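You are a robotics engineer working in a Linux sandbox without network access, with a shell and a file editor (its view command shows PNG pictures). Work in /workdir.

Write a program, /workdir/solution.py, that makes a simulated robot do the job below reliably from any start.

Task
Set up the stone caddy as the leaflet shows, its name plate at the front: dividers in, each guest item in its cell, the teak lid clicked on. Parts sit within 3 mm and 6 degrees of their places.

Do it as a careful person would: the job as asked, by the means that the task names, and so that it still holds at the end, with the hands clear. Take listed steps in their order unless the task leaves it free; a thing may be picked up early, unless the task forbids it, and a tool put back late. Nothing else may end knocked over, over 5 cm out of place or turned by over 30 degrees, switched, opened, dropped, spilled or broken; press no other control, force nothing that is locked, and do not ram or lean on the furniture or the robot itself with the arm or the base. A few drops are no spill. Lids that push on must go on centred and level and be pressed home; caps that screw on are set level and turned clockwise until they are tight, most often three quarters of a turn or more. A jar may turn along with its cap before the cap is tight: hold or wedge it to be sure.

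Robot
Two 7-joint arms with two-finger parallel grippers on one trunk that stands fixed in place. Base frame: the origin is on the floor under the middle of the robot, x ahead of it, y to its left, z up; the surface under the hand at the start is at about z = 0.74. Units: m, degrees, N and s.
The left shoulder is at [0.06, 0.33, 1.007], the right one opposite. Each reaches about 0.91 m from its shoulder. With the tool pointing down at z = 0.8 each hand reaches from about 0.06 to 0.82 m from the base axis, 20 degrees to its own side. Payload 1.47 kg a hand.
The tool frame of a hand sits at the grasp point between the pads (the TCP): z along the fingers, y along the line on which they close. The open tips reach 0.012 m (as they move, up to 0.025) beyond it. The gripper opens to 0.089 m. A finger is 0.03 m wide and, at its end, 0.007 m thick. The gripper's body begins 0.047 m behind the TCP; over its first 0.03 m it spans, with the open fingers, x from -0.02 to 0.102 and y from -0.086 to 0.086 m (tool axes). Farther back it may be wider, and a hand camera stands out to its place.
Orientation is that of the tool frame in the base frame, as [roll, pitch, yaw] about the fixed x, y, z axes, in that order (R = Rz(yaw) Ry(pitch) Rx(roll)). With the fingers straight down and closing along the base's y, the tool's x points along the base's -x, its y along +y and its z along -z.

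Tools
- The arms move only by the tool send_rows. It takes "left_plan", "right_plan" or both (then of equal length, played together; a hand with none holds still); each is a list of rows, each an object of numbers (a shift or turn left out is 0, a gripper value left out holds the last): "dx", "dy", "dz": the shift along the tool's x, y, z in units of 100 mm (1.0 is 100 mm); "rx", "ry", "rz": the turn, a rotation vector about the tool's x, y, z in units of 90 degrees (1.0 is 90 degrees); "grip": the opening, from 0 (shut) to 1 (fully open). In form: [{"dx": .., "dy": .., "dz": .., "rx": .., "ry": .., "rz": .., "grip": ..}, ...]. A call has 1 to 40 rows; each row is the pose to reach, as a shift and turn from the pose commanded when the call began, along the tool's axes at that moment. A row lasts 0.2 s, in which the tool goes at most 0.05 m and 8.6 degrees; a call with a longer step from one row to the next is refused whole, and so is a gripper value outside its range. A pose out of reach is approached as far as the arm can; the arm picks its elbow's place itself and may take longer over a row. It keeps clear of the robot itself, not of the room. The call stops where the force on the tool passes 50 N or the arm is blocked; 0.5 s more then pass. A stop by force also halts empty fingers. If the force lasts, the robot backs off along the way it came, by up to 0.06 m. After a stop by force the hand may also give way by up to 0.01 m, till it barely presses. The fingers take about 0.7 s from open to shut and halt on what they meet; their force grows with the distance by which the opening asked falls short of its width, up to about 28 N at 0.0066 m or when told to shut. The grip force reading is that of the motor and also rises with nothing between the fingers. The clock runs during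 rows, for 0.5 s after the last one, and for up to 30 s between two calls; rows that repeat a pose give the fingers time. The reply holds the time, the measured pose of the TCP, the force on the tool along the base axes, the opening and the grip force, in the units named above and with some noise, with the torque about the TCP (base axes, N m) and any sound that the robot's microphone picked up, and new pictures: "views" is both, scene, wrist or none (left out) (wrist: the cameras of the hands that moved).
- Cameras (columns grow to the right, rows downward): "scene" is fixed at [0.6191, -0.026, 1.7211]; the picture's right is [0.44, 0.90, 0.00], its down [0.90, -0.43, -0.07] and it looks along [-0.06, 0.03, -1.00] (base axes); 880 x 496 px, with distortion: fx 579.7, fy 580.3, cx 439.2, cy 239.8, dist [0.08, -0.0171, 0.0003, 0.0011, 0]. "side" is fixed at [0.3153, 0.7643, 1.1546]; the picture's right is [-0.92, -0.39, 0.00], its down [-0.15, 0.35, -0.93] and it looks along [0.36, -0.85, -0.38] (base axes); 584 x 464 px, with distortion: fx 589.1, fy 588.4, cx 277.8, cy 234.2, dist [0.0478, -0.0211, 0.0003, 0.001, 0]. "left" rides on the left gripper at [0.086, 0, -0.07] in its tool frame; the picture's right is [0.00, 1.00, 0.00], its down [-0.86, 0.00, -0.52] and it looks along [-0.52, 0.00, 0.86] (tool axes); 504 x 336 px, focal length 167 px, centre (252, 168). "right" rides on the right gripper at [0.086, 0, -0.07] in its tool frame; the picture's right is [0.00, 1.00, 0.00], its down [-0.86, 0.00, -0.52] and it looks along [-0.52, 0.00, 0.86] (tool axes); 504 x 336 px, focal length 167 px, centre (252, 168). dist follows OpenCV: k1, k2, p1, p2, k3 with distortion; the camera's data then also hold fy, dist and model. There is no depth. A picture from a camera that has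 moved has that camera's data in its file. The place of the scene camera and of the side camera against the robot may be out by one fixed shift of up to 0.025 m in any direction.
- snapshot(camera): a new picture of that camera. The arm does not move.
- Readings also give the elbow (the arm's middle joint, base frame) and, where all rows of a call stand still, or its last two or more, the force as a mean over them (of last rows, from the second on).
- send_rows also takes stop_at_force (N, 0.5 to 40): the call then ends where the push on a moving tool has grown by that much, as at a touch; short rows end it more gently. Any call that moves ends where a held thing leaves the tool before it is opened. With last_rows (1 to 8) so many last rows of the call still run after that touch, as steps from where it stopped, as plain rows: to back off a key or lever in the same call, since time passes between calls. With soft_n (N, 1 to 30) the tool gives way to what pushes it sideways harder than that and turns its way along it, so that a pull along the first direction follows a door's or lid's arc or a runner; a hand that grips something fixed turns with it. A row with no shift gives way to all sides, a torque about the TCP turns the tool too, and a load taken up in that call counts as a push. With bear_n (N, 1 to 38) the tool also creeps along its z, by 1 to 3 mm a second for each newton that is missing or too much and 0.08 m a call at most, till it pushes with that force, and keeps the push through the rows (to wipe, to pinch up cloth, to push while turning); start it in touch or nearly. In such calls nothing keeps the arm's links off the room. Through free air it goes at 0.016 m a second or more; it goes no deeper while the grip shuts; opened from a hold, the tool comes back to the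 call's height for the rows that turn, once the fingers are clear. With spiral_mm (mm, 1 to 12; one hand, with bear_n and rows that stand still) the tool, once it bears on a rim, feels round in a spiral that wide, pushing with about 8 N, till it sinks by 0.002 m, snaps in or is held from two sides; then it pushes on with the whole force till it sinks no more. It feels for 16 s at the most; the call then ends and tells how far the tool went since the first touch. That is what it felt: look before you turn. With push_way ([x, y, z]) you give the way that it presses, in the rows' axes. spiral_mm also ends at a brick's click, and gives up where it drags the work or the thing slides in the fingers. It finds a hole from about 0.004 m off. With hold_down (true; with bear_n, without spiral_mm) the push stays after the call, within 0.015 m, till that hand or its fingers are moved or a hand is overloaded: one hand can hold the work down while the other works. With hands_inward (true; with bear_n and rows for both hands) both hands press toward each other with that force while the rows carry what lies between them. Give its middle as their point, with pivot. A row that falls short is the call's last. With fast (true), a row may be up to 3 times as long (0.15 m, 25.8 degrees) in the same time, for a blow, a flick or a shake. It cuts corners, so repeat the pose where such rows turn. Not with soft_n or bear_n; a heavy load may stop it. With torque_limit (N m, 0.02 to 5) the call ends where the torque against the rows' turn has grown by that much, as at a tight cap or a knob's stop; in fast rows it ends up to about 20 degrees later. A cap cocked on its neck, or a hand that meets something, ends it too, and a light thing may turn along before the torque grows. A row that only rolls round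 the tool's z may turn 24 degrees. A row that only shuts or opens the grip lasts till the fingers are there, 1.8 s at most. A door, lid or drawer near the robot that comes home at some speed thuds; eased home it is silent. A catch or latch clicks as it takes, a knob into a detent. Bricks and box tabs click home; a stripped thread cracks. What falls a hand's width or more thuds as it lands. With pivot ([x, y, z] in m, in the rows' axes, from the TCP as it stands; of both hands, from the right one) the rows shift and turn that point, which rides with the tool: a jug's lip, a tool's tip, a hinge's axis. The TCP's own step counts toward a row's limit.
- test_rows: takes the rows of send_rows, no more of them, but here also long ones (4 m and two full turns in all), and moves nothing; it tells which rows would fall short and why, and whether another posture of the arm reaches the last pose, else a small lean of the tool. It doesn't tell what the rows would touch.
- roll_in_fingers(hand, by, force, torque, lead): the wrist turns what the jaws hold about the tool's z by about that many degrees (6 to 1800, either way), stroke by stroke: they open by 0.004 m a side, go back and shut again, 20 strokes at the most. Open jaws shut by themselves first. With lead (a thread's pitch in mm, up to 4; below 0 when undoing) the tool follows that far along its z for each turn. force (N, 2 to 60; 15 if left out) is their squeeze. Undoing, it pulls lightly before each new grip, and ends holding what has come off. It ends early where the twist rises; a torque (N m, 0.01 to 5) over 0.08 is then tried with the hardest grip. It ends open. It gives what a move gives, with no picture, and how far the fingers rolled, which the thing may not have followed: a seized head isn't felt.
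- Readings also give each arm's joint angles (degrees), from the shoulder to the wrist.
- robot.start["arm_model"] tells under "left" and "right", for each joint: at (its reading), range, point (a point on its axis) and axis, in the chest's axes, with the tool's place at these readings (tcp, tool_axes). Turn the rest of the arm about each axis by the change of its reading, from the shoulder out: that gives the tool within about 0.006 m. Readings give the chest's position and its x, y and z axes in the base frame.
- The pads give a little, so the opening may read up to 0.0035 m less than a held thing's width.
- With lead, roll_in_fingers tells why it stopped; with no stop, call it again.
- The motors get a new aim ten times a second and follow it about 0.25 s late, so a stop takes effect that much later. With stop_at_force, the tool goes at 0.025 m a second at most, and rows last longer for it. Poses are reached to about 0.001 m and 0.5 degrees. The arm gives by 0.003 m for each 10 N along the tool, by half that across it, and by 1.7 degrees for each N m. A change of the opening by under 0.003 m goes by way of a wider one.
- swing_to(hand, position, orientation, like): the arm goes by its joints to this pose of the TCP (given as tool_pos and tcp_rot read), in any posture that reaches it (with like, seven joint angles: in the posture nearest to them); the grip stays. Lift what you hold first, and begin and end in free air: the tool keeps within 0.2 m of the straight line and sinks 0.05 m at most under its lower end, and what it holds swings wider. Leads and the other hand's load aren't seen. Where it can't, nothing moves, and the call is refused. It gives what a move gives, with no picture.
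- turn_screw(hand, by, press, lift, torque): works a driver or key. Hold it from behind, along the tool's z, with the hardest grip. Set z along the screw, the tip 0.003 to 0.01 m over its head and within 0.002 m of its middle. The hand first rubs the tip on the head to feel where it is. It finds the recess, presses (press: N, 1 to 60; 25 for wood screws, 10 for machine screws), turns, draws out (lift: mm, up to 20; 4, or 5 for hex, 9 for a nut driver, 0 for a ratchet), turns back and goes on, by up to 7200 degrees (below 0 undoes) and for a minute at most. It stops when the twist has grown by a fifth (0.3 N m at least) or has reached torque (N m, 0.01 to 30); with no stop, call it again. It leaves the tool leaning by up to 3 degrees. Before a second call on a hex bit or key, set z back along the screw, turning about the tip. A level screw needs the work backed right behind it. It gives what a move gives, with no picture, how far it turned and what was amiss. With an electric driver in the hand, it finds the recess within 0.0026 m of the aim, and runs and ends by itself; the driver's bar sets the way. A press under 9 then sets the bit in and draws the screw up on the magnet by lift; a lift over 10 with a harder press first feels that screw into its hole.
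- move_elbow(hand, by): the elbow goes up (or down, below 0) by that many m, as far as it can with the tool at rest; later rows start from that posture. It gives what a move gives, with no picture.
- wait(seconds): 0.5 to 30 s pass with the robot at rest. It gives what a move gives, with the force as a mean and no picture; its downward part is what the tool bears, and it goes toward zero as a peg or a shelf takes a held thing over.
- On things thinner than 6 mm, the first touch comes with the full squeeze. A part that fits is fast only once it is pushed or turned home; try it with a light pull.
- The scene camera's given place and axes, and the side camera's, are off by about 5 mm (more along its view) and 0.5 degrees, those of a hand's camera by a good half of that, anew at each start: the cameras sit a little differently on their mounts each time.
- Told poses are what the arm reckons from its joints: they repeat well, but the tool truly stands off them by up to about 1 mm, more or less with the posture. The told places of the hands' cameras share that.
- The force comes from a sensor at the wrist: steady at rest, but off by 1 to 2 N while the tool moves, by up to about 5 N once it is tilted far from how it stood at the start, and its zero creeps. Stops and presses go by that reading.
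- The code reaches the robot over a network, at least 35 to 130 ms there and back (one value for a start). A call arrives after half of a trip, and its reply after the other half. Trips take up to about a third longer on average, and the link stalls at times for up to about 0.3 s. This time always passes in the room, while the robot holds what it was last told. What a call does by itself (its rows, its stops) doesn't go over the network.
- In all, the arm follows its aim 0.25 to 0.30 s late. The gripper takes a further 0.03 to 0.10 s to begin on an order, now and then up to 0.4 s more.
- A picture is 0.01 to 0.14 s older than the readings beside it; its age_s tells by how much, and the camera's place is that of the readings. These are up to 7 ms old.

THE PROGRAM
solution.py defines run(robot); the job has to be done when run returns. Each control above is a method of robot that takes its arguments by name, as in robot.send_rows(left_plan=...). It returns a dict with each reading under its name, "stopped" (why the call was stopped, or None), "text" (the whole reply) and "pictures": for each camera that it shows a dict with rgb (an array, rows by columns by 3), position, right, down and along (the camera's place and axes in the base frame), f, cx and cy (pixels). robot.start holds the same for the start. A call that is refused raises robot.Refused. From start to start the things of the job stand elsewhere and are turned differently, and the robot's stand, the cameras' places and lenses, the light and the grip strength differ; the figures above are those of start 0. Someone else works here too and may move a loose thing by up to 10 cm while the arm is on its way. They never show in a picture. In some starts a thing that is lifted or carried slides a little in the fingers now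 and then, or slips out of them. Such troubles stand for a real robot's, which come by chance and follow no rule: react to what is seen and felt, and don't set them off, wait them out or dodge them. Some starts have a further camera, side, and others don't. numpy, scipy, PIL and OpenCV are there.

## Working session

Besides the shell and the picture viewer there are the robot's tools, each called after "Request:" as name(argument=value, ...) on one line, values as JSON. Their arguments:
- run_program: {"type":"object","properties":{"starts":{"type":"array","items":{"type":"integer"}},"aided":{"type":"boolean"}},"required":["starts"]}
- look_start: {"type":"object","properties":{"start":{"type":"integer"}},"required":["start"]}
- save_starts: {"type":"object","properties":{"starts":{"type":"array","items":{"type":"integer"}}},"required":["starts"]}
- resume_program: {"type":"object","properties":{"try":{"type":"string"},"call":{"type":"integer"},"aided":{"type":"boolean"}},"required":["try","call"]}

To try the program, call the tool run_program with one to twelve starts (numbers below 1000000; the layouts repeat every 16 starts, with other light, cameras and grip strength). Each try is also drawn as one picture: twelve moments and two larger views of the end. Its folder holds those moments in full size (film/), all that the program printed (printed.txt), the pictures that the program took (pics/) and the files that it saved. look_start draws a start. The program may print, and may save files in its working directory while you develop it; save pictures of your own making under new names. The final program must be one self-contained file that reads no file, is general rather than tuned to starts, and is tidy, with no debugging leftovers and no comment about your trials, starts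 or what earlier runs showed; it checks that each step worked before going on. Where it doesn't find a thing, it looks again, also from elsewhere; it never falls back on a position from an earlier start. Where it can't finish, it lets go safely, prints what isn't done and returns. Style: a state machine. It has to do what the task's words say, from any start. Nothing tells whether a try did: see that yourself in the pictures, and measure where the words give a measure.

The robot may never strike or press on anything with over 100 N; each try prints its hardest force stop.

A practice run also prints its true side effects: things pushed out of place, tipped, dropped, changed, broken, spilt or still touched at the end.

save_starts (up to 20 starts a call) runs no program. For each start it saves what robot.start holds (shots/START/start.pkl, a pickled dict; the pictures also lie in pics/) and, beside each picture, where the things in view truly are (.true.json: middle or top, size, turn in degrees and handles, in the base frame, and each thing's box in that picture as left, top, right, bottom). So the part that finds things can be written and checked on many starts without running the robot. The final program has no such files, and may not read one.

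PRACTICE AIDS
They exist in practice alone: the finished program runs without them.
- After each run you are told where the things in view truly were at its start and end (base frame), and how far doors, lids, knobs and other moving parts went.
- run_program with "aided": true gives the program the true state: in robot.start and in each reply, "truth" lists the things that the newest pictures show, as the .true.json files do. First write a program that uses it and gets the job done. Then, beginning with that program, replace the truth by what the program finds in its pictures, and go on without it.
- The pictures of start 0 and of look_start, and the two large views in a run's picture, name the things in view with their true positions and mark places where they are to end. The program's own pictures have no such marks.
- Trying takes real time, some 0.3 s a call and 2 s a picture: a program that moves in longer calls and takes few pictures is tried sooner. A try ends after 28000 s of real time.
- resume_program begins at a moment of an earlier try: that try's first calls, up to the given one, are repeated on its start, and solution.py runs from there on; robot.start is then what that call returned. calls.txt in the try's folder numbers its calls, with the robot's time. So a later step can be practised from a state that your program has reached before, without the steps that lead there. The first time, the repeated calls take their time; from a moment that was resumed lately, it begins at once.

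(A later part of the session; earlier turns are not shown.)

Request:
run_program(starts=[1,2,3,4,5,6,7,8], aided=true)

```text
start 1: the program ran to its end; ended at 788 s after 377 calls; force stops 0; side effects: none; picture: runs/021_start1/film.png
truly, at the start (base frame, m): stone caddy middle [0.608, -0.014, 0.76], turned -96.0 degrees; long divider middle [0.486, 0.222, 0.766], turned -116.0 degrees; short divider middle [0.527, 0.203, 0.766], turned -116.0 degrees; short divider middle [0.567, 0.183, 0.766], turned -116.0 degrees; guest shampoo bottle middle [0.585, -0.168, 0.786], turned -139.0 degrees; guest body lotion bottle middle [0.366, -0.262, 0.786], turned -23.0 degrees; guest shower gel bottle middle [0.419, -0.195, 0.786], turned 147.0 degrees; bath salts box middle [0.386, 0.002, 0.769], turned 8.0 degrees; shower cap box middle [0.501, -0.15, 0.769], turned 14.0 degrees; cotton jar middle [0.481, -0.397, 0.766], turned 5.0 degrees; teak lid middle [0.498, -0.232, 0.747], turned -60.0 degrees; divider stand middle [0.527, 0.203, 0.748], turned -116.0 degrees
truly, at the end (base frame, m): stone caddy middle [0.563, -0.018, 0.76], turned -90.0 degrees; long divider middle [0.563, -0.018, 0.774], turned 90.0 degrees; short divider middle [0.563, -0.04, 0.774], turned -180.0 degrees; short divider middle [0.563, 0.005, 0.774], turned 180.0 degrees; guest shampoo bottle middle [0.585, 0.027, 0.8], turned -94.0 degrees; guest body lotion bottle middle [0.585, -0.017, 0.8], turned 22.0 degrees; guest shower gel bottle middle [0.586, -0.062, 0.8], turned 71.0 degrees; bath salts box middle [0.542, 0.029, 0.783], turned -90.0 degrees; shower cap box middle [0.542, -0.062, 0.783], turned 180.0 degrees; cotton jar middle [0.541, -0.017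, 0.78], turned -163.0 degrees; teak lid middle [0.541, -0.017, 0.807], turned 103.0 degrees; divider stand middle [0.526, 0.203, 0.748], turned -116.0 degrees
Setback: the teak lid does not go home
Setback: the teak lid does not go home
Setback: the teak lid does not go home
The caddy is set up.

start 2: the program ran to its end; ended at 496 s after 214 calls; force stops 0; side effects: none; picture: runs/021_start2/film.png
truly, at the start (base frame, m): stone caddy middle [0.591, 0.058, 0.76], turned 11.0 degrees; long divider middle [0.577, 0.296, 0.766], turned -102.0 degrees; short divider middle [0.621, 0.286, 0.766], turned -102.0 degrees; short divider middle [0.665, 0.277, 0.766], turned -102.0 degrees; guest shampoo bottle middle [0.756, -0.182, 0.786], turned 65.0 degrees; guest body lotion bottle middle [0.513, -0.052, 0.786], turned -136.0 degrees; guest shower gel bottle middle [0.668, -0.375, 0.786], turned 51.0 degrees; bath salts box middle [0.748, 0.028, 0.769], turned 3.0 degrees; shower cap box middle [0.431, -0.033, 0.769], turned -87.0 degrees; cotton jar middle [0.563, 0.176, 0.766], turned -39.0 degrees; teak lid middle [0.615, -0.08, 0.747], turned -129.0 degrees; divider stand middle [0.621, 0.286, 0.748], turned -102.0 degrees
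truly, at the end (base frame, m): stone caddy middle [0.563, 0.042, 0.76], turned -89.0 degrees; long divider middle [0.563, 0.042, 0.774], turned 91.0 degrees; short divider middle [0.563, 0.064, 0.774], turned -179.0 degrees; short divider middle [0.563, 0.02, 0.774], turned -179.0 degrees; guest shampoo bottle middle [0.666, -0.289, 0.758], turned 33.0 degrees; guest body lotion bottle middle [0.5, -0.12, 0.786], turned -137.0 degrees; guest shower gel bottle middle [0.668, -0.375, 0.786], turned 51.0 degrees; bath salts box middle [0.748, 0.028, 0.769], turned 3.0 degrees; shower cap box middle [0.431, -0.033, 0.769], turned -87.0 degrees; cotton jar middle [0.563, 0.176, 0.766], turned -39.0 degrees; teak lid middle [0.615, -0.08, 0.747], turned -129.0 degrees
Setback: the right hand was stopped: stopped in row 16 (right hand): the held thing left the tool; the commanded pose is now the measured one
Setback: the right hand was stopped: stopped in row 9 (right hand): the held thing left the tool; the commanded pose is now the measured one
Setback: the right hand was stopped: stopped in row 9 (right hand): the held thing left the tool; the commanded pose is now the measured one
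Setback: no hand can take the shampoo
Setback: no hand can take the shampoo
Setback: no hand can take the shampoo
Setback: no hand can take the shampoo
Setback: no hand can take the shampoo
Setback: no hand can take the shampoo
Not done: shampoo, body lotion, shower gel, bath salts, shower cap, cotton jar, teak lid

start 3: the program ran to its end; ended at 822 s after 399 calls; force stops 0; side effects: none; picture: runs/021_start3/film.png
truly, at the start (base frame, m): stone caddy middle [0.596, -0.046, 0.76], turned -96.0 degrees; long divider middle [0.541, 0.12, 0.766], turned -74.0 degrees; short divider middle [0.585, 0.132, 0.766], turned -74.0 degrees; short divider middle [0.628, 0.144, 0.766], turned -74.0 degrees; guest shampoo bottle middle [0.679, -0.42, 0.786], turned 117.0 degrees; guest body lotion bottle middle [0.695, -0.211, 0.786], turned -108.0 degrees; guest shower gel bottle middle [0.74, -0.071, 0.786], turned 29.0 degrees; bath salts box middle [0.599, -0.251, 0.769], turned -102.0 degrees; shower cap box middle [0.671, -0.313, 0.769], turned -142.0 degrees; cotton jar middle [0.466, -0.173, 0.766], turned -20.0 degrees; teak lid middle [0.535, -0.186, 0.747], turned -176.0 degrees; divider stand middle [0.585, 0.132, 0.748], turned -74.0 degrees
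truly, at the end (base frame, m): stone caddy middle [0.539, -0.057, 0.76], turned -90.0 degrees; long divider middle [0.539, -0.057, 0.774], turned -90.0 degrees; short divider middle [0.539, -0.034, 0.774], turned 0.0 degrees; short divider middle [0.539, -0.079, 0.774], turned 0.0 degrees; guest shampoo bottle middle [0.562, -0.012, 0.8], turned -168.0 degrees; guest body lotion bottle middle [0.562, -0.056, 0.8], turned -62.0 degrees; guest shower gel bottle middle [0.561, -0.102, 0.8], turned -46.0 degrees; bath salts box middle [0.518, -0.012, 0.783], turned 90.0 degrees; shower cap box middle [0.518, -0.102, 0.783], turned 0.0 degrees; cotton jar middle [0.517, -0.055, 0.78], turned 145.0 degrees; teak lid middle [0.517, -0.055, 0.807], turned 64.0 degrees
Setback: the teak lid does not go home
Setback: the teak lid does not go home
Setback: the teak lid does not go home
The caddy is set up.

start 4: the program ran to its end; ended at 816 s after 360 calls; force stops 0; side effects: none; picture: runs/021_start4/film.png
truly, at the start (base frame, m): stone caddy middle [0.61, 0.078, 0.76], turned 105.0 degrees; long divider middle [0.632, 0.299, 0.766], turned -104.0 degrees; short divider middle [0.675, 0.288, 0.766], turned -104.0 degrees; short divider middle [0.719, 0.277, 0.766], turned -104.0 degrees; guest shampoo bottle middle [0.513, 0.271, 0.786], turned -5.0 degrees; guest body lotion bottle middle [0.676, -0.127, 0.786], turned 126.0 degrees; guest shower gel bottle middle [0.753, -0.212, 0.786], turned -16.0 degrees; bath salts box middle [0.403, 0.114, 0.769], turned -136.0 degrees; shower cap box middle [0.476, 0.045, 0.769], turned 77.0 degrees; cotton jar middle [0.731, -0.003, 0.766], turned 157.0 degrees; teak lid middle [0.468, -0.079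, 0.747], turned -111.0 degrees; divider stand middle [0.675, 0.288, 0.748], turned -104.0 degrees
truly, at the end (base frame, m): stone caddy middle [0.581, 0.023, 0.76], turned -89.0 degrees; long divider middle [0.581, 0.023, 0.774], turned 91.0 degrees; short divider middle [0.581, 0.045, 0.774], turned -179.0 degrees; short divider middle [0.581, 0.001, 0.774], turned -179.0 degrees; guest shampoo bottle middle [0.603, 0.068, 0.8], turned 41.0 degrees; guest body lotion bottle middle [0.605, 0.022, 0.8], turned 112.0 degrees; guest shower gel bottle middle [0.605, -0.021, 0.8], turned -30.0 degrees; bath salts box middle [0.557, 0.067, 0.783], turned 91.0 degrees; shower cap box middle [0.559, -0.022, 0.783], turned -90.0 degrees; cotton jar middle [0.559, 0.022, 0.78], turned 9.0 degrees; teak lid middle [0.559, 0.022, 0.807], turned 115.0 degrees
The caddy is set up.

start 5: the program ran to its end; ended at 894 s after 403 calls; force stops 0; side effects: none; picture: runs/021_start5/film.png
truly, at the start (base frame, m): stone caddy middle [0.625, 0.068, 0.76], turned -121.0 degrees; long divider middle [0.503, 0.28, 0.766], turned -129.0 degrees; short divider middle [0.539, 0.252, 0.766], turned -129.0 degrees; short divider middle [0.574, 0.224, 0.766], turned -129.0 degrees; guest shampoo bottle middle [0.612, -0.066, 0.786], turned 160.0 degrees; guest body lotion bottle middle [0.782, -0.049, 0.786], turned -40.0 degrees; guest shower gel bottle middle [0.46, -0.166, 0.786], turned -34.0 degrees; bath salts box middle [0.594, -0.193, 0.769], turned 130.0 degrees; shower cap box middle [0.871, -0.237, 0.769], turned -69.0 degrees; cotton jar middle [0.485, 0.099, 0.766], turned 49.0 degrees; teak lid middle [0.699, -0.12, 0.747], turned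 -115.0 degrees; divider stand middle [0.539, 0.252, 0.748], turned -129.0 degrees
truly, at the end (base frame, m): stone caddy middle [0.581, 0.023, 0.76], turned -90.0 degrees; long divider middle [0.581, 0.023, 0.774], turned 91.0 degrees; short divider middle [0.581, 0.0, 0.774], turned -180.0 degrees; short divider middle [0.58, 0.045, 0.774], turned -180.0 degrees; guest shampoo bottle middle [0.603, 0.068, 0.8], turned -111.0 degrees; guest body lotion bottle middle [0.603, 0.023, 0.8], turned 0.0 degrees; guest shower gel bottle middle [0.604, -0.023, 0.8], turned -49.0 degrees; bath salts box middle [0.558, 0.068, 0.783], turned 0.0 degrees; shower cap box middle [0.558, -0.023, 0.783], turned 91.0 degrees; cotton jar middle [0.558, 0.023, 0.78], turned -101.0 degrees; teak lid middle [0.558, 0.023, 0.807], turned 46.0 degrees; divider stand middle [0.538, 0.252, 0.748], turned -129.0 degrees
Setback: the fingers lost the wall of the caddy
The caddy is set up.

start 6: the program ran to its end; ended at 1097 s after 532 calls; force stops 0; side effects: none; picture: runs/021_start6/film.png
truly, at the start (base frame, m): stone caddy middle [0.616, 0.014, 0.76], turned -91.0 degrees; long divider middle [0.611, 0.224, 0.766], turned -85.0 degrees; short divider middle [0.656, 0.228, 0.766], turned -85.0 degrees; short divider middle [0.701, 0.232, 0.766], turned -85.0 degrees; guest shampoo bottle middle [0.518, 0.202, 0.786], turned 144.0 degrees; guest body lotion bottle middle [0.561, -0.192, 0.786], turned 78.0 degrees; guest shower gel bottle middle [0.762, -0.015, 0.786], turned -137.0 degrees; bath salts box middle [0.443, 0.038, 0.769], turned 80.0 degrees; shower cap box middle [0.557, -0.118, 0.769], turned -167.0 degrees; cotton jar middle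 [0.698, -0.29, 0.766], turned 173.0 degrees; teak lid middle [0.5, -0.038, 0.747], turned 136.0 degrees; divider stand middle [0.656, 0.228, 0.748], turned -85.0 degrees
truly, at the end (base frame, m): stone caddy middle [0.562, 0.021, 0.76], turned -90.0 degrees; long divider middle [0.562, 0.02, 0.774], turned -90.0 degrees; short divider middle [0.562, 0.043, 0.774], turned 0.0 degrees; short divider middle [0.562, -0.002, 0.774], turned 0.0 degrees; guest shampoo bottle middle [0.584, 0.066, 0.8], turned -156.0 degrees; guest body lotion bottle middle [0.585, 0.02, 0.8], turned 123.0 degrees; guest shower gel bottle middle [0.584, -0.025, 0.8], turned 133.0 degrees; bath salts box middle [0.541, 0.065, 0.783], turned -90.0 degrees; shower cap box middle [0.541, -0.026, 0.783], turned 0.0 degrees; cotton jar middle [0.538, 0.018, 0.78], turned -9.0 degrees; teak lid middle [0.426, 0.014, 0.747], turned -180.0 degrees
Setback: the teak lid does not go home
Setback: the teak lid does not go home
Setback: the teak lid does not go home
Setback: the left hand was stopped: None
Setback: the teak lid does not go home
Setback: the teak lid does not go home
Setback: the teak lid does not go home
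Setback: the left hand was stopped: None
Setback: the teak lid does not go home
Not done: teak lid

start 7: the program ran to its end; ended at 1011 s after 503 calls; force stops 0; side effects: none; picture: runs/021_start7/film.png
truly, at the start (base frame, m): stone caddy middle [0.586, 0.118, 0.76], turned 176.0 degrees; long divider middle [0.681, 0.294, 0.766], turned -100.0 degrees; short divider middle [0.725, 0.286, 0.766], turned -100.0 degrees; short divider middle [0.769, 0.278, 0.766], turned -100.0 degrees; guest shampoo bottle middle [0.721, 0.02, 0.786], turned -97.0 degrees; guest body lotion bottle middle [0.592, -0.175, 0.786], turned -20.0 degrees; guest shower gel bottle middle [0.614, -0.028, 0.786], turned 86.0 degrees; bath salts box middle [0.538, -0.049, 0.769], turned 4.0 degrees; shower cap box middle [0.556, -0.338, 0.769], turned 86.0 degrees; cotton jar middle [0.739, -0.141, 0.766], turned -68.0 degrees; teak lid middle [0.523, -0.183, 0.747], turned -91.0 degrees; divider stand middle [0.725, 0.286, 0.748], turned -100.0 degrees
truly, at the end (base frame, m): stone caddy middle [0.52, 0.084, 0.76], turned -91.0 degrees; long divider middle [0.521, 0.084, 0.774], turned 89.0 degrees; short divider middle [0.521, 0.107, 0.774], turned 179.0 degrees; short divider middle [0.52, 0.062, 0.774], turned 180.0 degrees; guest shampoo bottle middle [0.545, 0.129, 0.8], turned -23.0 degrees; guest body lotion bottle middle [0.543, 0.085, 0.8], turned 24.0 degrees; guest shower gel bottle middle [0.543, 0.04, 0.8], turned -5.0 degrees; bath salts box middle [0.5, 0.13, 0.783], turned 180.0 degrees; shower cap box middle [0.499, 0.04, 0.783], turned -91.0 degrees; cotton jar middle [0.498, 0.085, 0.78], turned 95.0 degrees; teak lid middle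 [0.38, 0.09, 0.747], turned -45.0 degrees
Setback: the right hand was stopped: None
Setback: the teak lid does not go home
Setback: the right hand was stopped: None
Setback: the teak lid does not go home
Setback: the teak lid does not go home
Setback: the teak lid does not go home
Setback: the teak lid does not go home
Setback: the teak lid does not go home
Setback: the teak lid does not go home
Not done: teak lid

start 8: the program ran to its end; ended at 923 s after 457 calls; force stops 0; side effects: none; picture: runs/021_start8/film.png
truly, at the start (base frame, m): stone caddy middle [0.623, -0.083, 0.76], turned -94.0 degrees; long divider middle [0.501, 0.059, 0.766], turned -79.0 degrees; short divider middle [0.545, 0.068, 0.766], turned -79.0 degrees; short divider middle [0.589, 0.077, 0.766], turned -79.0 degrees; guest shampoo bottle middle [0.438, -0.255, 0.786], turned -176.0 degrees; guest body lotion bottle middle [0.626, -0.431, 0.786], turned -113.0 degrees; guest shower gel bottle middle [0.435, -0.323, 0.786], turned 58.0 degrees; bath salts box middle [0.701, -0.206, 0.769], turned -17.0 degrees; shower cap box middle [0.485, -0.068, 0.769], turned -149.0 degrees; cotton jar middle [0.8, -0.297, 0.766], turned 87.0 degrees; teak lid middle [0.528, -0.268, 0.747], turned 64.0 degrees; divider stand middle [0.545, 0.068, 0.748], turned -79.0 degrees
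truly, at the end (base frame, m): stone caddy middle [0.602, -0.117, 0.76], turned -90.0 degrees; long divider middle [0.602, -0.117, 0.774], turned -90.0 degrees; short divider middle [0.602, -0.094, 0.774], turned -180.0 degrees; short divider middle [0.602, -0.139, 0.774], turned -180.0 degrees; guest shampoo bottle middle [0.625, -0.072, 0.8], turned -131.0 degrees; guest body lotion bottle middle [0.626, -0.117, 0.8], turned -37.0 degrees; guest shower gel bottle middle [0.624, -0.162, 0.8], turned -2.0 degrees; bath salts box middle [0.581, -0.071, 0.783], turned -180.0 degrees; shower cap box middle [0.582, -0.162, 0.783], turned -180.0 degrees; cotton jar middle [0.582, -0.115, 0.78], turned -106.0 degrees; teak lid middle [0.471, -0.12, 0.747], turned 92.0 degrees
Setback: the right hand was stopped: None
Setback: the teak lid does not go home
Setback: the teak lid does not go home
Setback: the teak lid does not go home
Setback: the teak lid does not go home
Setback: the right hand was stopped: None
Setback: the teak lid is not where it was
Setback: the teak lid does not go home
Setback: the teak lid does not go home
Not done: teak lid
```

```bash
cd /workdir; ls; ls runs | tail -20; wc -l src/*.py dev/dbg.py; cat src/a_head.py src/b_geometry.py src/b_gripper.py src/c_parts.py
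```

```text
dev
pics
runs
shots
solution.py
src
start0
009_start0
010_start0
011_start0
012_start0
013_start0
014_start0
015_start0
016_start0
017_start0
018_start0
019_start0
020_start0
021_start1
021_start2
021_start3
021_start4
021_start5
021_start6
021_start7
021_start8
   23 src/a_head.py
  204 src/b_geometry.py
   57 src/b_gripper.py
  154 src/c_parts.py
  235 src/d_vision.py
  126 src/e_search.py
  199 src/f_world.py
  124 src/g_arms.py
  198 src/h_planning.py
  352 src/i_job.py
   99 dev/dbg.py
 1771 total
"""Sets up the amenity caddy as its leaflet shows.

The caddy is slid to a place within reach, its name plate toward the robot. Then the long
divider, the two short ones, the three bottles, the two boxes and the jar go in, and the teak
lid is clicked onto the jar. A state machine drives the work; each step is checked by sight
and touch before the next begins.

Things are found by their colours in the fixed camera, and measured by fitting the edges of
their shapes in the hand cameras. Units: metres, degrees and newtons, in the base frame.
A pose is a 4 x 4 matrix. A thing's own frame stands on the middle of its foot, z up.
"""
import collections
import contextlib
import itertools

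import cv2
import numpy as np
from scipy.spatial.transform import Rotation



class Setback(Exception):
    """A step didn't work out."""

# ---------------------------------------------------------------------------------------------
# Geometry
# ---------------------------------------------------------------------------------------------

def wrap(angle, period=360.0):
    return (angle + period / 2) % period - period / 2


def shift(x=0.0, y=0.0, z=0.0):
    pose = np.eye(4)
    pose[:3, 3] = x, y, z
    return pose


def turn(axis, angle):
    pose = np.eye(4)
    i, j = {'x': (1, 2), 'y': (2, 0), 'z': (0, 1)}[axis]
    c, s = np.cos(np.radians(angle)), np.sin(np.radians(angle))
    pose[i, i], pose[i, j], pose[j, i], pose[j, j] = c, -s, s, c
    return pose


def standing(x, y, z, yaw=0.0):
    return shift(x, y, z) @ turn('z', yaw)


def twist(vector):
    """The pose for a shift and a rotation vector (radians)."""
    pose = shift(*vector[:3])
    pose[:3, :3] = Rotation.from_rotvec(vector[3:]).as_matrix()
    return pose


def untwist(pose):
    return np.r_[pose[:3, 3], Rotation.from_matrix(pose[:3, :3]).as_rotvec()]


def inverse(pose):
    out = np.eye(4)
    out[:3, :3] = pose[:3, :3].T
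    out[:3, 3] = -pose[:3, :3].T @ pose[:3, 3]
    return out


def apply(pose, points):
    return np.asarray(points) @ pose[:3, :3].T + pose[:3, 3]


def bearing(vector):
    return np.degrees(np.arctan2(vector[1], vector[0]))


def yaw_of(pose):
    return bearing(pose[:, 0])


def lean_of(pose):
    """The angle between the pose's z and straight up."""
    return np.degrees(np.arccos(np.clip(pose[2, 2], -1, 1)))


def length(vector):
    return float(np.linalg.norm(vector))


def unit(vectors):
    return vectors / np.maximum(np.linalg.norm(vectors, axis=-1, keepdims=True), 1e-12)


class Block:
    """A box along the axes of its thing."""

    def __init__(self, x, y, z):
        self.low, self.high = np.sort([x, y, z], axis=1).T
        self.corners = np.array(list(itertools.product(*zip(self.low, self.high))))

    def distance(self, points):
        out = np.maximum(self.low - points, points - self.high)
        return np.linalg.norm(np.maximum(out, 0), axis=-1) + np.minimum(out.max(-1), 0)

    def skin(self, step):
        lines = [np.linspace(a, b, int(np.ceil((b - a) / step)) + 1)
                 for a, b in zip(self.low, self.high)]
        points = np.stack(np.meshgrid(*lines), axis=-1).reshape(-1, 3)
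        return points[self.distance(points) > -1e-9]

    def crosses(self, starts, ways, grow):
        """Which of the stretches from starts to starts + ways pass through it."""
        ways = np.where(np.abs(ways) < 1e-12, 1e-12, ways)
        a, b = (self.low - grow - starts) / ways, (self.high + grow - starts) / ways
        return np.maximum(np.minimum(a, b).max(-1), 0) < np.minimum(np.maximum(a, b).min(-1), 1)


class Drum:
    """A cylinder round the z axis of its thing."""

    def __init__(self, radius, foot, top):
        self.radius, self.foot, self.top = radius, foot, top
        around = np.linspace(0, 2 * np.pi, 20, endpoint=False)
        self.corners = np.array([(radius * np.cos(a), radius * np.sin(a), z)
                                 for z in (foot, top) for a in around])

    def distance(self, points):
        across = np.hypot(points[..., 0], points[..., 1]) - self.radius
        along = np.maximum(self.foot - points[..., 2], points[..., 2] - self.top)
        return (np.hypot(np.maximum(across, 0), np.maximum(along, 0))
                + np.minimum(np.maximum(across, along), 0))

    def skin(self, step):
        heights = np.linspace(self.foot, self.top, int(np.ceil((self.top - self.foot) / step)) + 1)
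        return np.vstack([self.corners[:20] * (1, 1, 0) + (0, 0, z) for z in heights])

    def crosses(self, starts, ways, grow):
        a = np.maximum((ways[:, :2] ** 2).sum(1), 1e-14)
        b = (starts[:, :2] * ways[:, :2]).sum(1)
        square = b * b - a * ((starts[:, :2] ** 2).sum(1) - (self.radius + grow) ** 2)
        root = np.sqrt(np.maximum(square, 0))
        rise = np.where(np.abs(ways[:, 2]) < 1e-12, 1e-12, ways[:, 2])
        c, d = (self.foot - grow - starts[:, 2]) / rise, (self.top + grow - starts[:, 2]) / rise
        enter = np.maximum(np.maximum((-b - root) / a, np.minimum(c, d)), 0)
        leave = np.minimum(np.minimum((-b + root) / a, np.maximum(c, d)), 1)
        return (square > 0) & (enter < leave)


class Shape:
    """Convex solids, and the edges by which a camera can measure them."""

    STEP = 0.002

    def __init__(self, *solids):
        self.solids = list(solids)
        self.corners = np.vstack([solid.corners for solid in solids])
        self.low, self.high = self.corners.min(0), self.corners.max(0)
        self.middle = (self.low + self.high) / 2
        self.skin = np.vstack([solid.skin(0.012) for solid in solids])
        self.limbs = []
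        self.wire = np.zeros((0, 4, 3))     # point, tangent and the normals of the two faces

    def add_line(self, start, end, first, second, gaps=()):
        start, end = np.array(start, float), np.array(end, float)
        size = length(end - start)
        along = np.linspace(0.0012, size - 0.0012, max(2, round(size / self.STEP)))
        for gap in gaps:
            along = along[np.abs(along - size / 2 - gap) > 0.005]
        way = (end - start) / size
        self.wire = np.vstack([self.wire, [(start + way * s, way, first, second) for s in along]])
        return self

    def add_block_edges(self, block, gaps=None):
        """All twelve edges; gaps tells, by the side's z (1 or -1), where notches cut along x."""
        axes, ends = np.eye(3), {-1: block.low, 1: block.high}
        for way, (j, k) in enumerate(((2, 1), (2, 0), (0, 1))):
            for side_j, side_k in itertools.product((-1, 1), repeat=2):
                start = block.low.copy()
                start[j], start[k] = ends[side_j][j], ends[side_k][k]
                end = start.copy()
                end[way] = block.high[way]
                cuts = (gaps or {}).get(side_j, ()) if way == 0 else ()
                self.add_line(start, end, axes[j] * side_j, axes[k] * side_k, cuts)
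        return self

    def add_ring(self, radius, z, facing):
        around = np.linspace(0, 2 * np.pi, round(2 * np.pi * radius / self.STEP), endpoint=False)
        out = np.c_[np.cos(around), np.sin(around), 0 * around]
        ring = [(o * radius + (0, 0, z), (-o[1], o[0], 0), (0, 0, facing), o) for o in out]
        self.wire = np.vstack([self.wire, ring])
        return self

    def add_limbs(self, *drums):
        self.limbs += drums
        return self

    def distance(self, points):
        return np.min([solid.distance(points) for solid in self.solids], axis=0)

    def crosses(self, starts, ways, grow=0.0):
        return np.any([solid.crosses(starts, ways, grow) for solid in self.solids], axis=0)

    def edges(self, eye):
        """The edge points that show from eye, with tangents, the way off the thing, and
        whether each lies on its outline."""
        points, tangents, first, second = self.wire.transpose(1, 0, 2)
        sight = unit(eye - points)
        a, b = (first * sight).sum(1), (second * sight).sum(1)
        sliver = ((a > 0) & (a < 0.06)) | ((b > 0) & (b < 0.06))
        shown = ((a > 0) | (b > 0)) & ~sliver
        crease = (a > 0) & (b > 0)
        outward = np.where(crease[:, None], second - first, first + second)
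        parts = [(points[shown], tangents[shown], outward[shown], crease[shown])]
        for drum in self.limbs:
            if np.hypot(*eye[:2]) > drum.radius * 1.2:
                spread = np.arccos(drum.radius / np.hypot(*eye[:2]))
                z = np.arange(drum.foot + 0.002, drum.top - 0.001, self.STEP)[:, None] * (0, 0, 1)
                for angle in np.arctan2(eye[1], eye[0]) + np.array([-spread, spread]):
                    out = np.array([np.cos(angle), np.sin(angle), 0])
                    parts.append((z + out * drum.radius, 0 * z + (0, 0, 1), 0 * z + out,
                                  np.zeros(len(z), bool)))
        points, tangents, outward, crease = (np.concatenate(part) for part in zip(*parts))
        outside = points + np.where(crease[:, None], 0, unit(outward) * 0.0008)
        free = ~self.crosses(outside + unit(eye - points) * 0.001, eye - points)
        outline = ~crease & ~self.crosses(outside, points - eye)
        return points[free], tangents[free], outward[free], outline[free]



# ---------------------------------------------------------------------------------------------
# The gripper
# ---------------------------------------------------------------------------------------------

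DOWN = turn('x', 180)
FULL_GAP = 0.0889
CAMERA_MOUNT = (0.086, 0.0, -0.07)


def tip_reach(gap):
    """How far the finger tips reach beyond the TCP; they swing forward as they shut."""
    return np.sqrt(0.055 ** 2 - (gap / 2 - 0.009) ** 2) - 0.0299


def finger_blocks(gap):
    tip, blocks = tip_reach(gap), []
    for s in (-1, 1):
        inner = s * gap / 2
        blocks += [Block((-0.016, 0.016), (inner, inner + s * 0.007), (tip - 0.040, tip)),
                   Block((-0.016, 0.016), (inner, inner + s * 0.013), (tip - 0.045, tip - 0.017)),
                   Block((-0.020, 0.020), (inner, inner + s * 0.020), (tip - 0.056, tip - 0.037)),
                   Block((-0.020, 0.020), (inner, inner + s * 0.036), (tip - 0.075, tip - 0.050)),
                   Block((-0.020, 0.020), (s * 0.01, inner + s * 0.042), (-0.09, tip - 0.066))]
    return blocks


def gripper_points(gap):
    """Points on the skin of the fingers, the gripper's body, its camera and the wrist."""
    bulk = [Block((-0.022, 0.022), (-0.05, 0.05), (-0.08, -0.047)),
            Block((0.02, 0.106), (-0.025, 0.025), (-0.16, -0.058)),
            Drum(0.045, -0.16, -0.075), Drum(0.06, -0.32, -0.16)]
    return np.vstack([block.skin(0.008) for block in finger_blocks(gap)[:4] + finger_blocks(gap)[5:9]]
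                     + [solid.skin(0.02) for solid in finger_blocks(gap)[4::5] + bulk])


class Grasp:
    """A way to hold a part: the height of the finger tips on it, and its width there.

    gentle: the fingers squeeze with about 10 N, which dents no carton. slant: how far the tool
    leans from the part's axis. pose is that of the tool in the part's frame.
    """

    def __init__(self, height, width, gentle=False, off_middle=0.0, slant=0):
        self.height, self.width, self.gentle, self.slant = height, width, gentle, slant
        self.shut = max(width - (0.0032 if gentle else 0.008), 0)
        lean = abs(np.sin(np.radians(slant)))
        self.pose = (shift(off_middle, 0, max(height, 0.002 + 0.02 * lean)) @ DOWN @ turn('y', slant)
                     @ shift(z=0.005 * lean - tip_reach(width)))

    def slanted(self, slant):
        return Grasp(self.height, self.width, self.gentle, slant=slant)

    def holds(self, gap):
        """Whether fingers that were told to shut on the part have it, by the gap that is left."""
        return (self.shut + self.width) / 2 < gap < self.width + 0.004

# ---------------------------------------------------------------------------------------------
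# The parts
# ---------------------------------------------------------------------------------------------

TABLE = 0.74
RIM, FLOOR, PITCH = 0.040, 0.014, 0.045     # the caddy's rim, its floor and its cells' spacing
CADDY_HALF, WALL = np.array([0.077, 0.0545]), 0.012
STAND_FLOOR, STAND_TOP, DIVIDER_HEIGHT = 0.006, 0.017, 0.040

# Colours as log(red / green), log(blue / green), measured against the table in the same picture:
# that of grey things, and from there each hue's range of directions and its least strength.
GREY = np.array([0.12, -0.095])
HUES = {'teal': (163, 215, 0.30), 'blue': (115, 158, 0.33), 'purple': (45, 100, 0.20),
        'pink': (-18, 35, 0.14), 'wood': (-63, -28, 0.13), 'yellow': (-95, -65, 0.28)}


def caddy_shape():
    """The name plate is on the side toward -y."""
    (a, b), (c, d) = CADDY_HALF, CADDY_HALF - WALL
    shape = Shape(Block((-a, a), (-b, b), (0, FLOOR)),
                  *(Block((-a, a), (s * d, s * b), (0, RIM)) for s in (-1, 1)),
                  *(Block((s * c, s * a), (-b, b), (0, RIM)) for s in (-1, 1)))
    up = (0, 0, 1)
    for s in (-1, 1):
        shape.add_line((-a, s * b, RIM), (a, s * b, RIM), up, (0, s, 0))
        shape.add_line((s * a, -b, RIM), (s * a, b, RIM), up, (s, 0, 0))
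        shape.add_line((-c, s * d, RIM), (c, s * d, RIM), up, (0, -s, 0), (-PITCH / 2, PITCH / 2))
        shape.add_line((s * c, -d, RIM), (s * c, d, RIM), up, (-s, 0, 0), (0,))
    return shape


def leaflet_shape():
    """The board, in a frame that leans with it: x along its foot, z up its face."""
    half, height = 0.2115, 0.303
    shape = Shape(Block((-half, half), (0, 0.005), (0, height)))
    shape.add_line((-half, 0, 0), (half, 0, 0), (0, -1, 0), (0, 0, -1))
    for s in (-1, 1):
        shape.add_line((s * half, 0, 0), (s * half, 0, 0.2), (0, -1, 0), (s, 0, 0))
    return shape


def divider_shape(size, notches):
    block = Block((-size / 2, size / 2), (-0.0025, 0.0025), (0, DIVIDER_HEIGHT))
    return Shape(block).add_block_edges(block, notches)


def carton_shape():
    block = Block((-0.0184, 0.0184), (-0.0184, 0.0184), (0, 0.058))
    return Shape(block).add_block_edges(block)


def bottle_shape():
    body, cap = Drum(0.018, 0, 0.068), Drum(0.0125, 0.079, 0.092)
    shape = Shape(body, Drum(0.014, 0.068, 0.075), Drum(0.010, 0.075, 0.079), cap)
    shape.add_ring(0.0175, 0, -1).add_ring(0.0125, 0.079, -1).add_ring(0.012, 0.092, 1)
    return shape.add_limbs(body, cap)


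def jar_shape():
    body = Drum(0.018, 0, 0.0465)
    shape = Shape(body, Drum(0.014, 0.0465, 0.0535)).add_ring(0.0175, 0, -1)
    return shape.add_ring(0.018, 0.0465, 1).add_ring(0.0135, 0.0535, 1).add_limbs(body)


def lid_shape():
    drum = Drum(0.018, 0, 0.014)
    return Shape(drum).add_ring(0.0178, 0, -1).add_ring(0.0178, 0.014, 1).add_limbs(drum)


class Thing:
    """Something on the table.

    colours: its main colour, then others that it shows. rests: the ways it can lie on the
    table, by name and the usual one first, each as its pose over a spot and the turn after which it looks the same
    (0 if round).
    """

    def __init__(self, name, shape, colours, rests):
        self.name, self.shape, self.colours, self.rests = name, shape, colours, rests
        self.top, self.period = shape.high[2], rests['upright'][1]
        self.pose, self.rest = None, 'upright'

    @property
    def middle(self):
        return apply(self.pose, self.shape.middle)


class Part(Thing):
    """Something that goes into the caddy.

    home: its pose there. entry: how far above that it first meets something. head: the grasp by
    which it goes in. waist: a grasp round its body, which may be slanted; dividers have none.
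    """

    def __init__(self, name, shape, colours, rests, home, entry, head, waist=None):
        super().__init__(name, shape, colours, rests)
        self.home, self.entry, self.head, self.waist = home, entry, head, waist
        self.placed = self.held = False

    def spins(self):
        """The turns about its own axis after which it is as it was."""
        return [turn('z', angle) for angle in range(0, 360, self.period or 15)]


def make_caddy():
    return Thing('caddy', caddy_shape(), ('grey', *HUES, 'dark'), {'upright': (np.eye(4), 180)})


def make_leaflet():
    return Thing('leaflet', leaflet_shape(), ('grey', *HUES), {'upright': (turn('x', -30), 360)})


def make_parts():
    """The parts in the leaflet's order. The back row is toward +y."""
    def fallen(shape, period):
        return shift(0, shape.high[2] / 2, shape.high[1]) @ turn('x', 90), period

    def divider(name, shape, home, entry, off_middle):
        rests = {'racked': (shift(z=STAND_FLOOR), 180), 'upright': (np.eye(4), 180),
                 'fallen': fallen(shape, 180)}
        return Part(name, shape, ('wood',), rests, home, entry, Grasp(0.021, 0.005, False, off_middle))

    def short_divider(name, x):
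        """It is held beside its middle, where it crosses the long one."""
        return divider(name, divider_shape(0.092, {-1: (0,)}), standing(x, 0, FLOOR, 90),
                       DIVIDER_HEIGHT, -PITCH / 2)

    def item(name, shape, colours, period, column, row, head, waist):
        rests = {'upright': (np.eye(4), period), 'fallen': fallen(shape, 180 if period else 360)}
        home = shift(column * PITCH, row * PITCH / 2, FLOOR)
        return Part(name, shape, colours, rests, home, DIVIDER_HEIGHT, head, waist)

    def bottle(name, colour, column):
        return item(name, bottle_shape(), (colour, 'grey', 'dark'), 0, column, 1,
                    Grasp(0.080, 0.025), Grasp(0.042, 0.036, True))

    def carton(name, colour, column):
        return item(name, carton_shape(), (colour,), 90, column, -1,
                    Grasp(0.042, 0.0368, True), Grasp(0.026, 0.0368, True))

    long_shape = divider_shape(0.137, {1: (-PITCH / 2, PITCH / 2)})
    return [divider('long divider', long_shape, shift(z=FLOOR), RIM - FLOOR, 0),
            short_divider('first short divider', -PITCH / 2),
            short_divider('second short divider', PITCH / 2),
            bottle('shampoo', 'yellow', -1),
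            bottle('body lotion', 'pink', 0),
            bottle('shower gel', 'teal', 1),
            carton('bath salts', 'purple', -1),
            carton('shower cap', 'blue', 1),
            item('cotton jar', jar_shape(), ('grey',), 0, 0, -1,
                 Grasp(0.0475, 0.0287), Grasp(0.020, 0.036)),
            Part('teak lid', lid_shape(), ('wood',), {'upright': (np.eye(4), 0)},
                 shift(z=0.0465), 0.007, Grasp(0.003, 0.036), Grasp(0.003, 0.036))]
```

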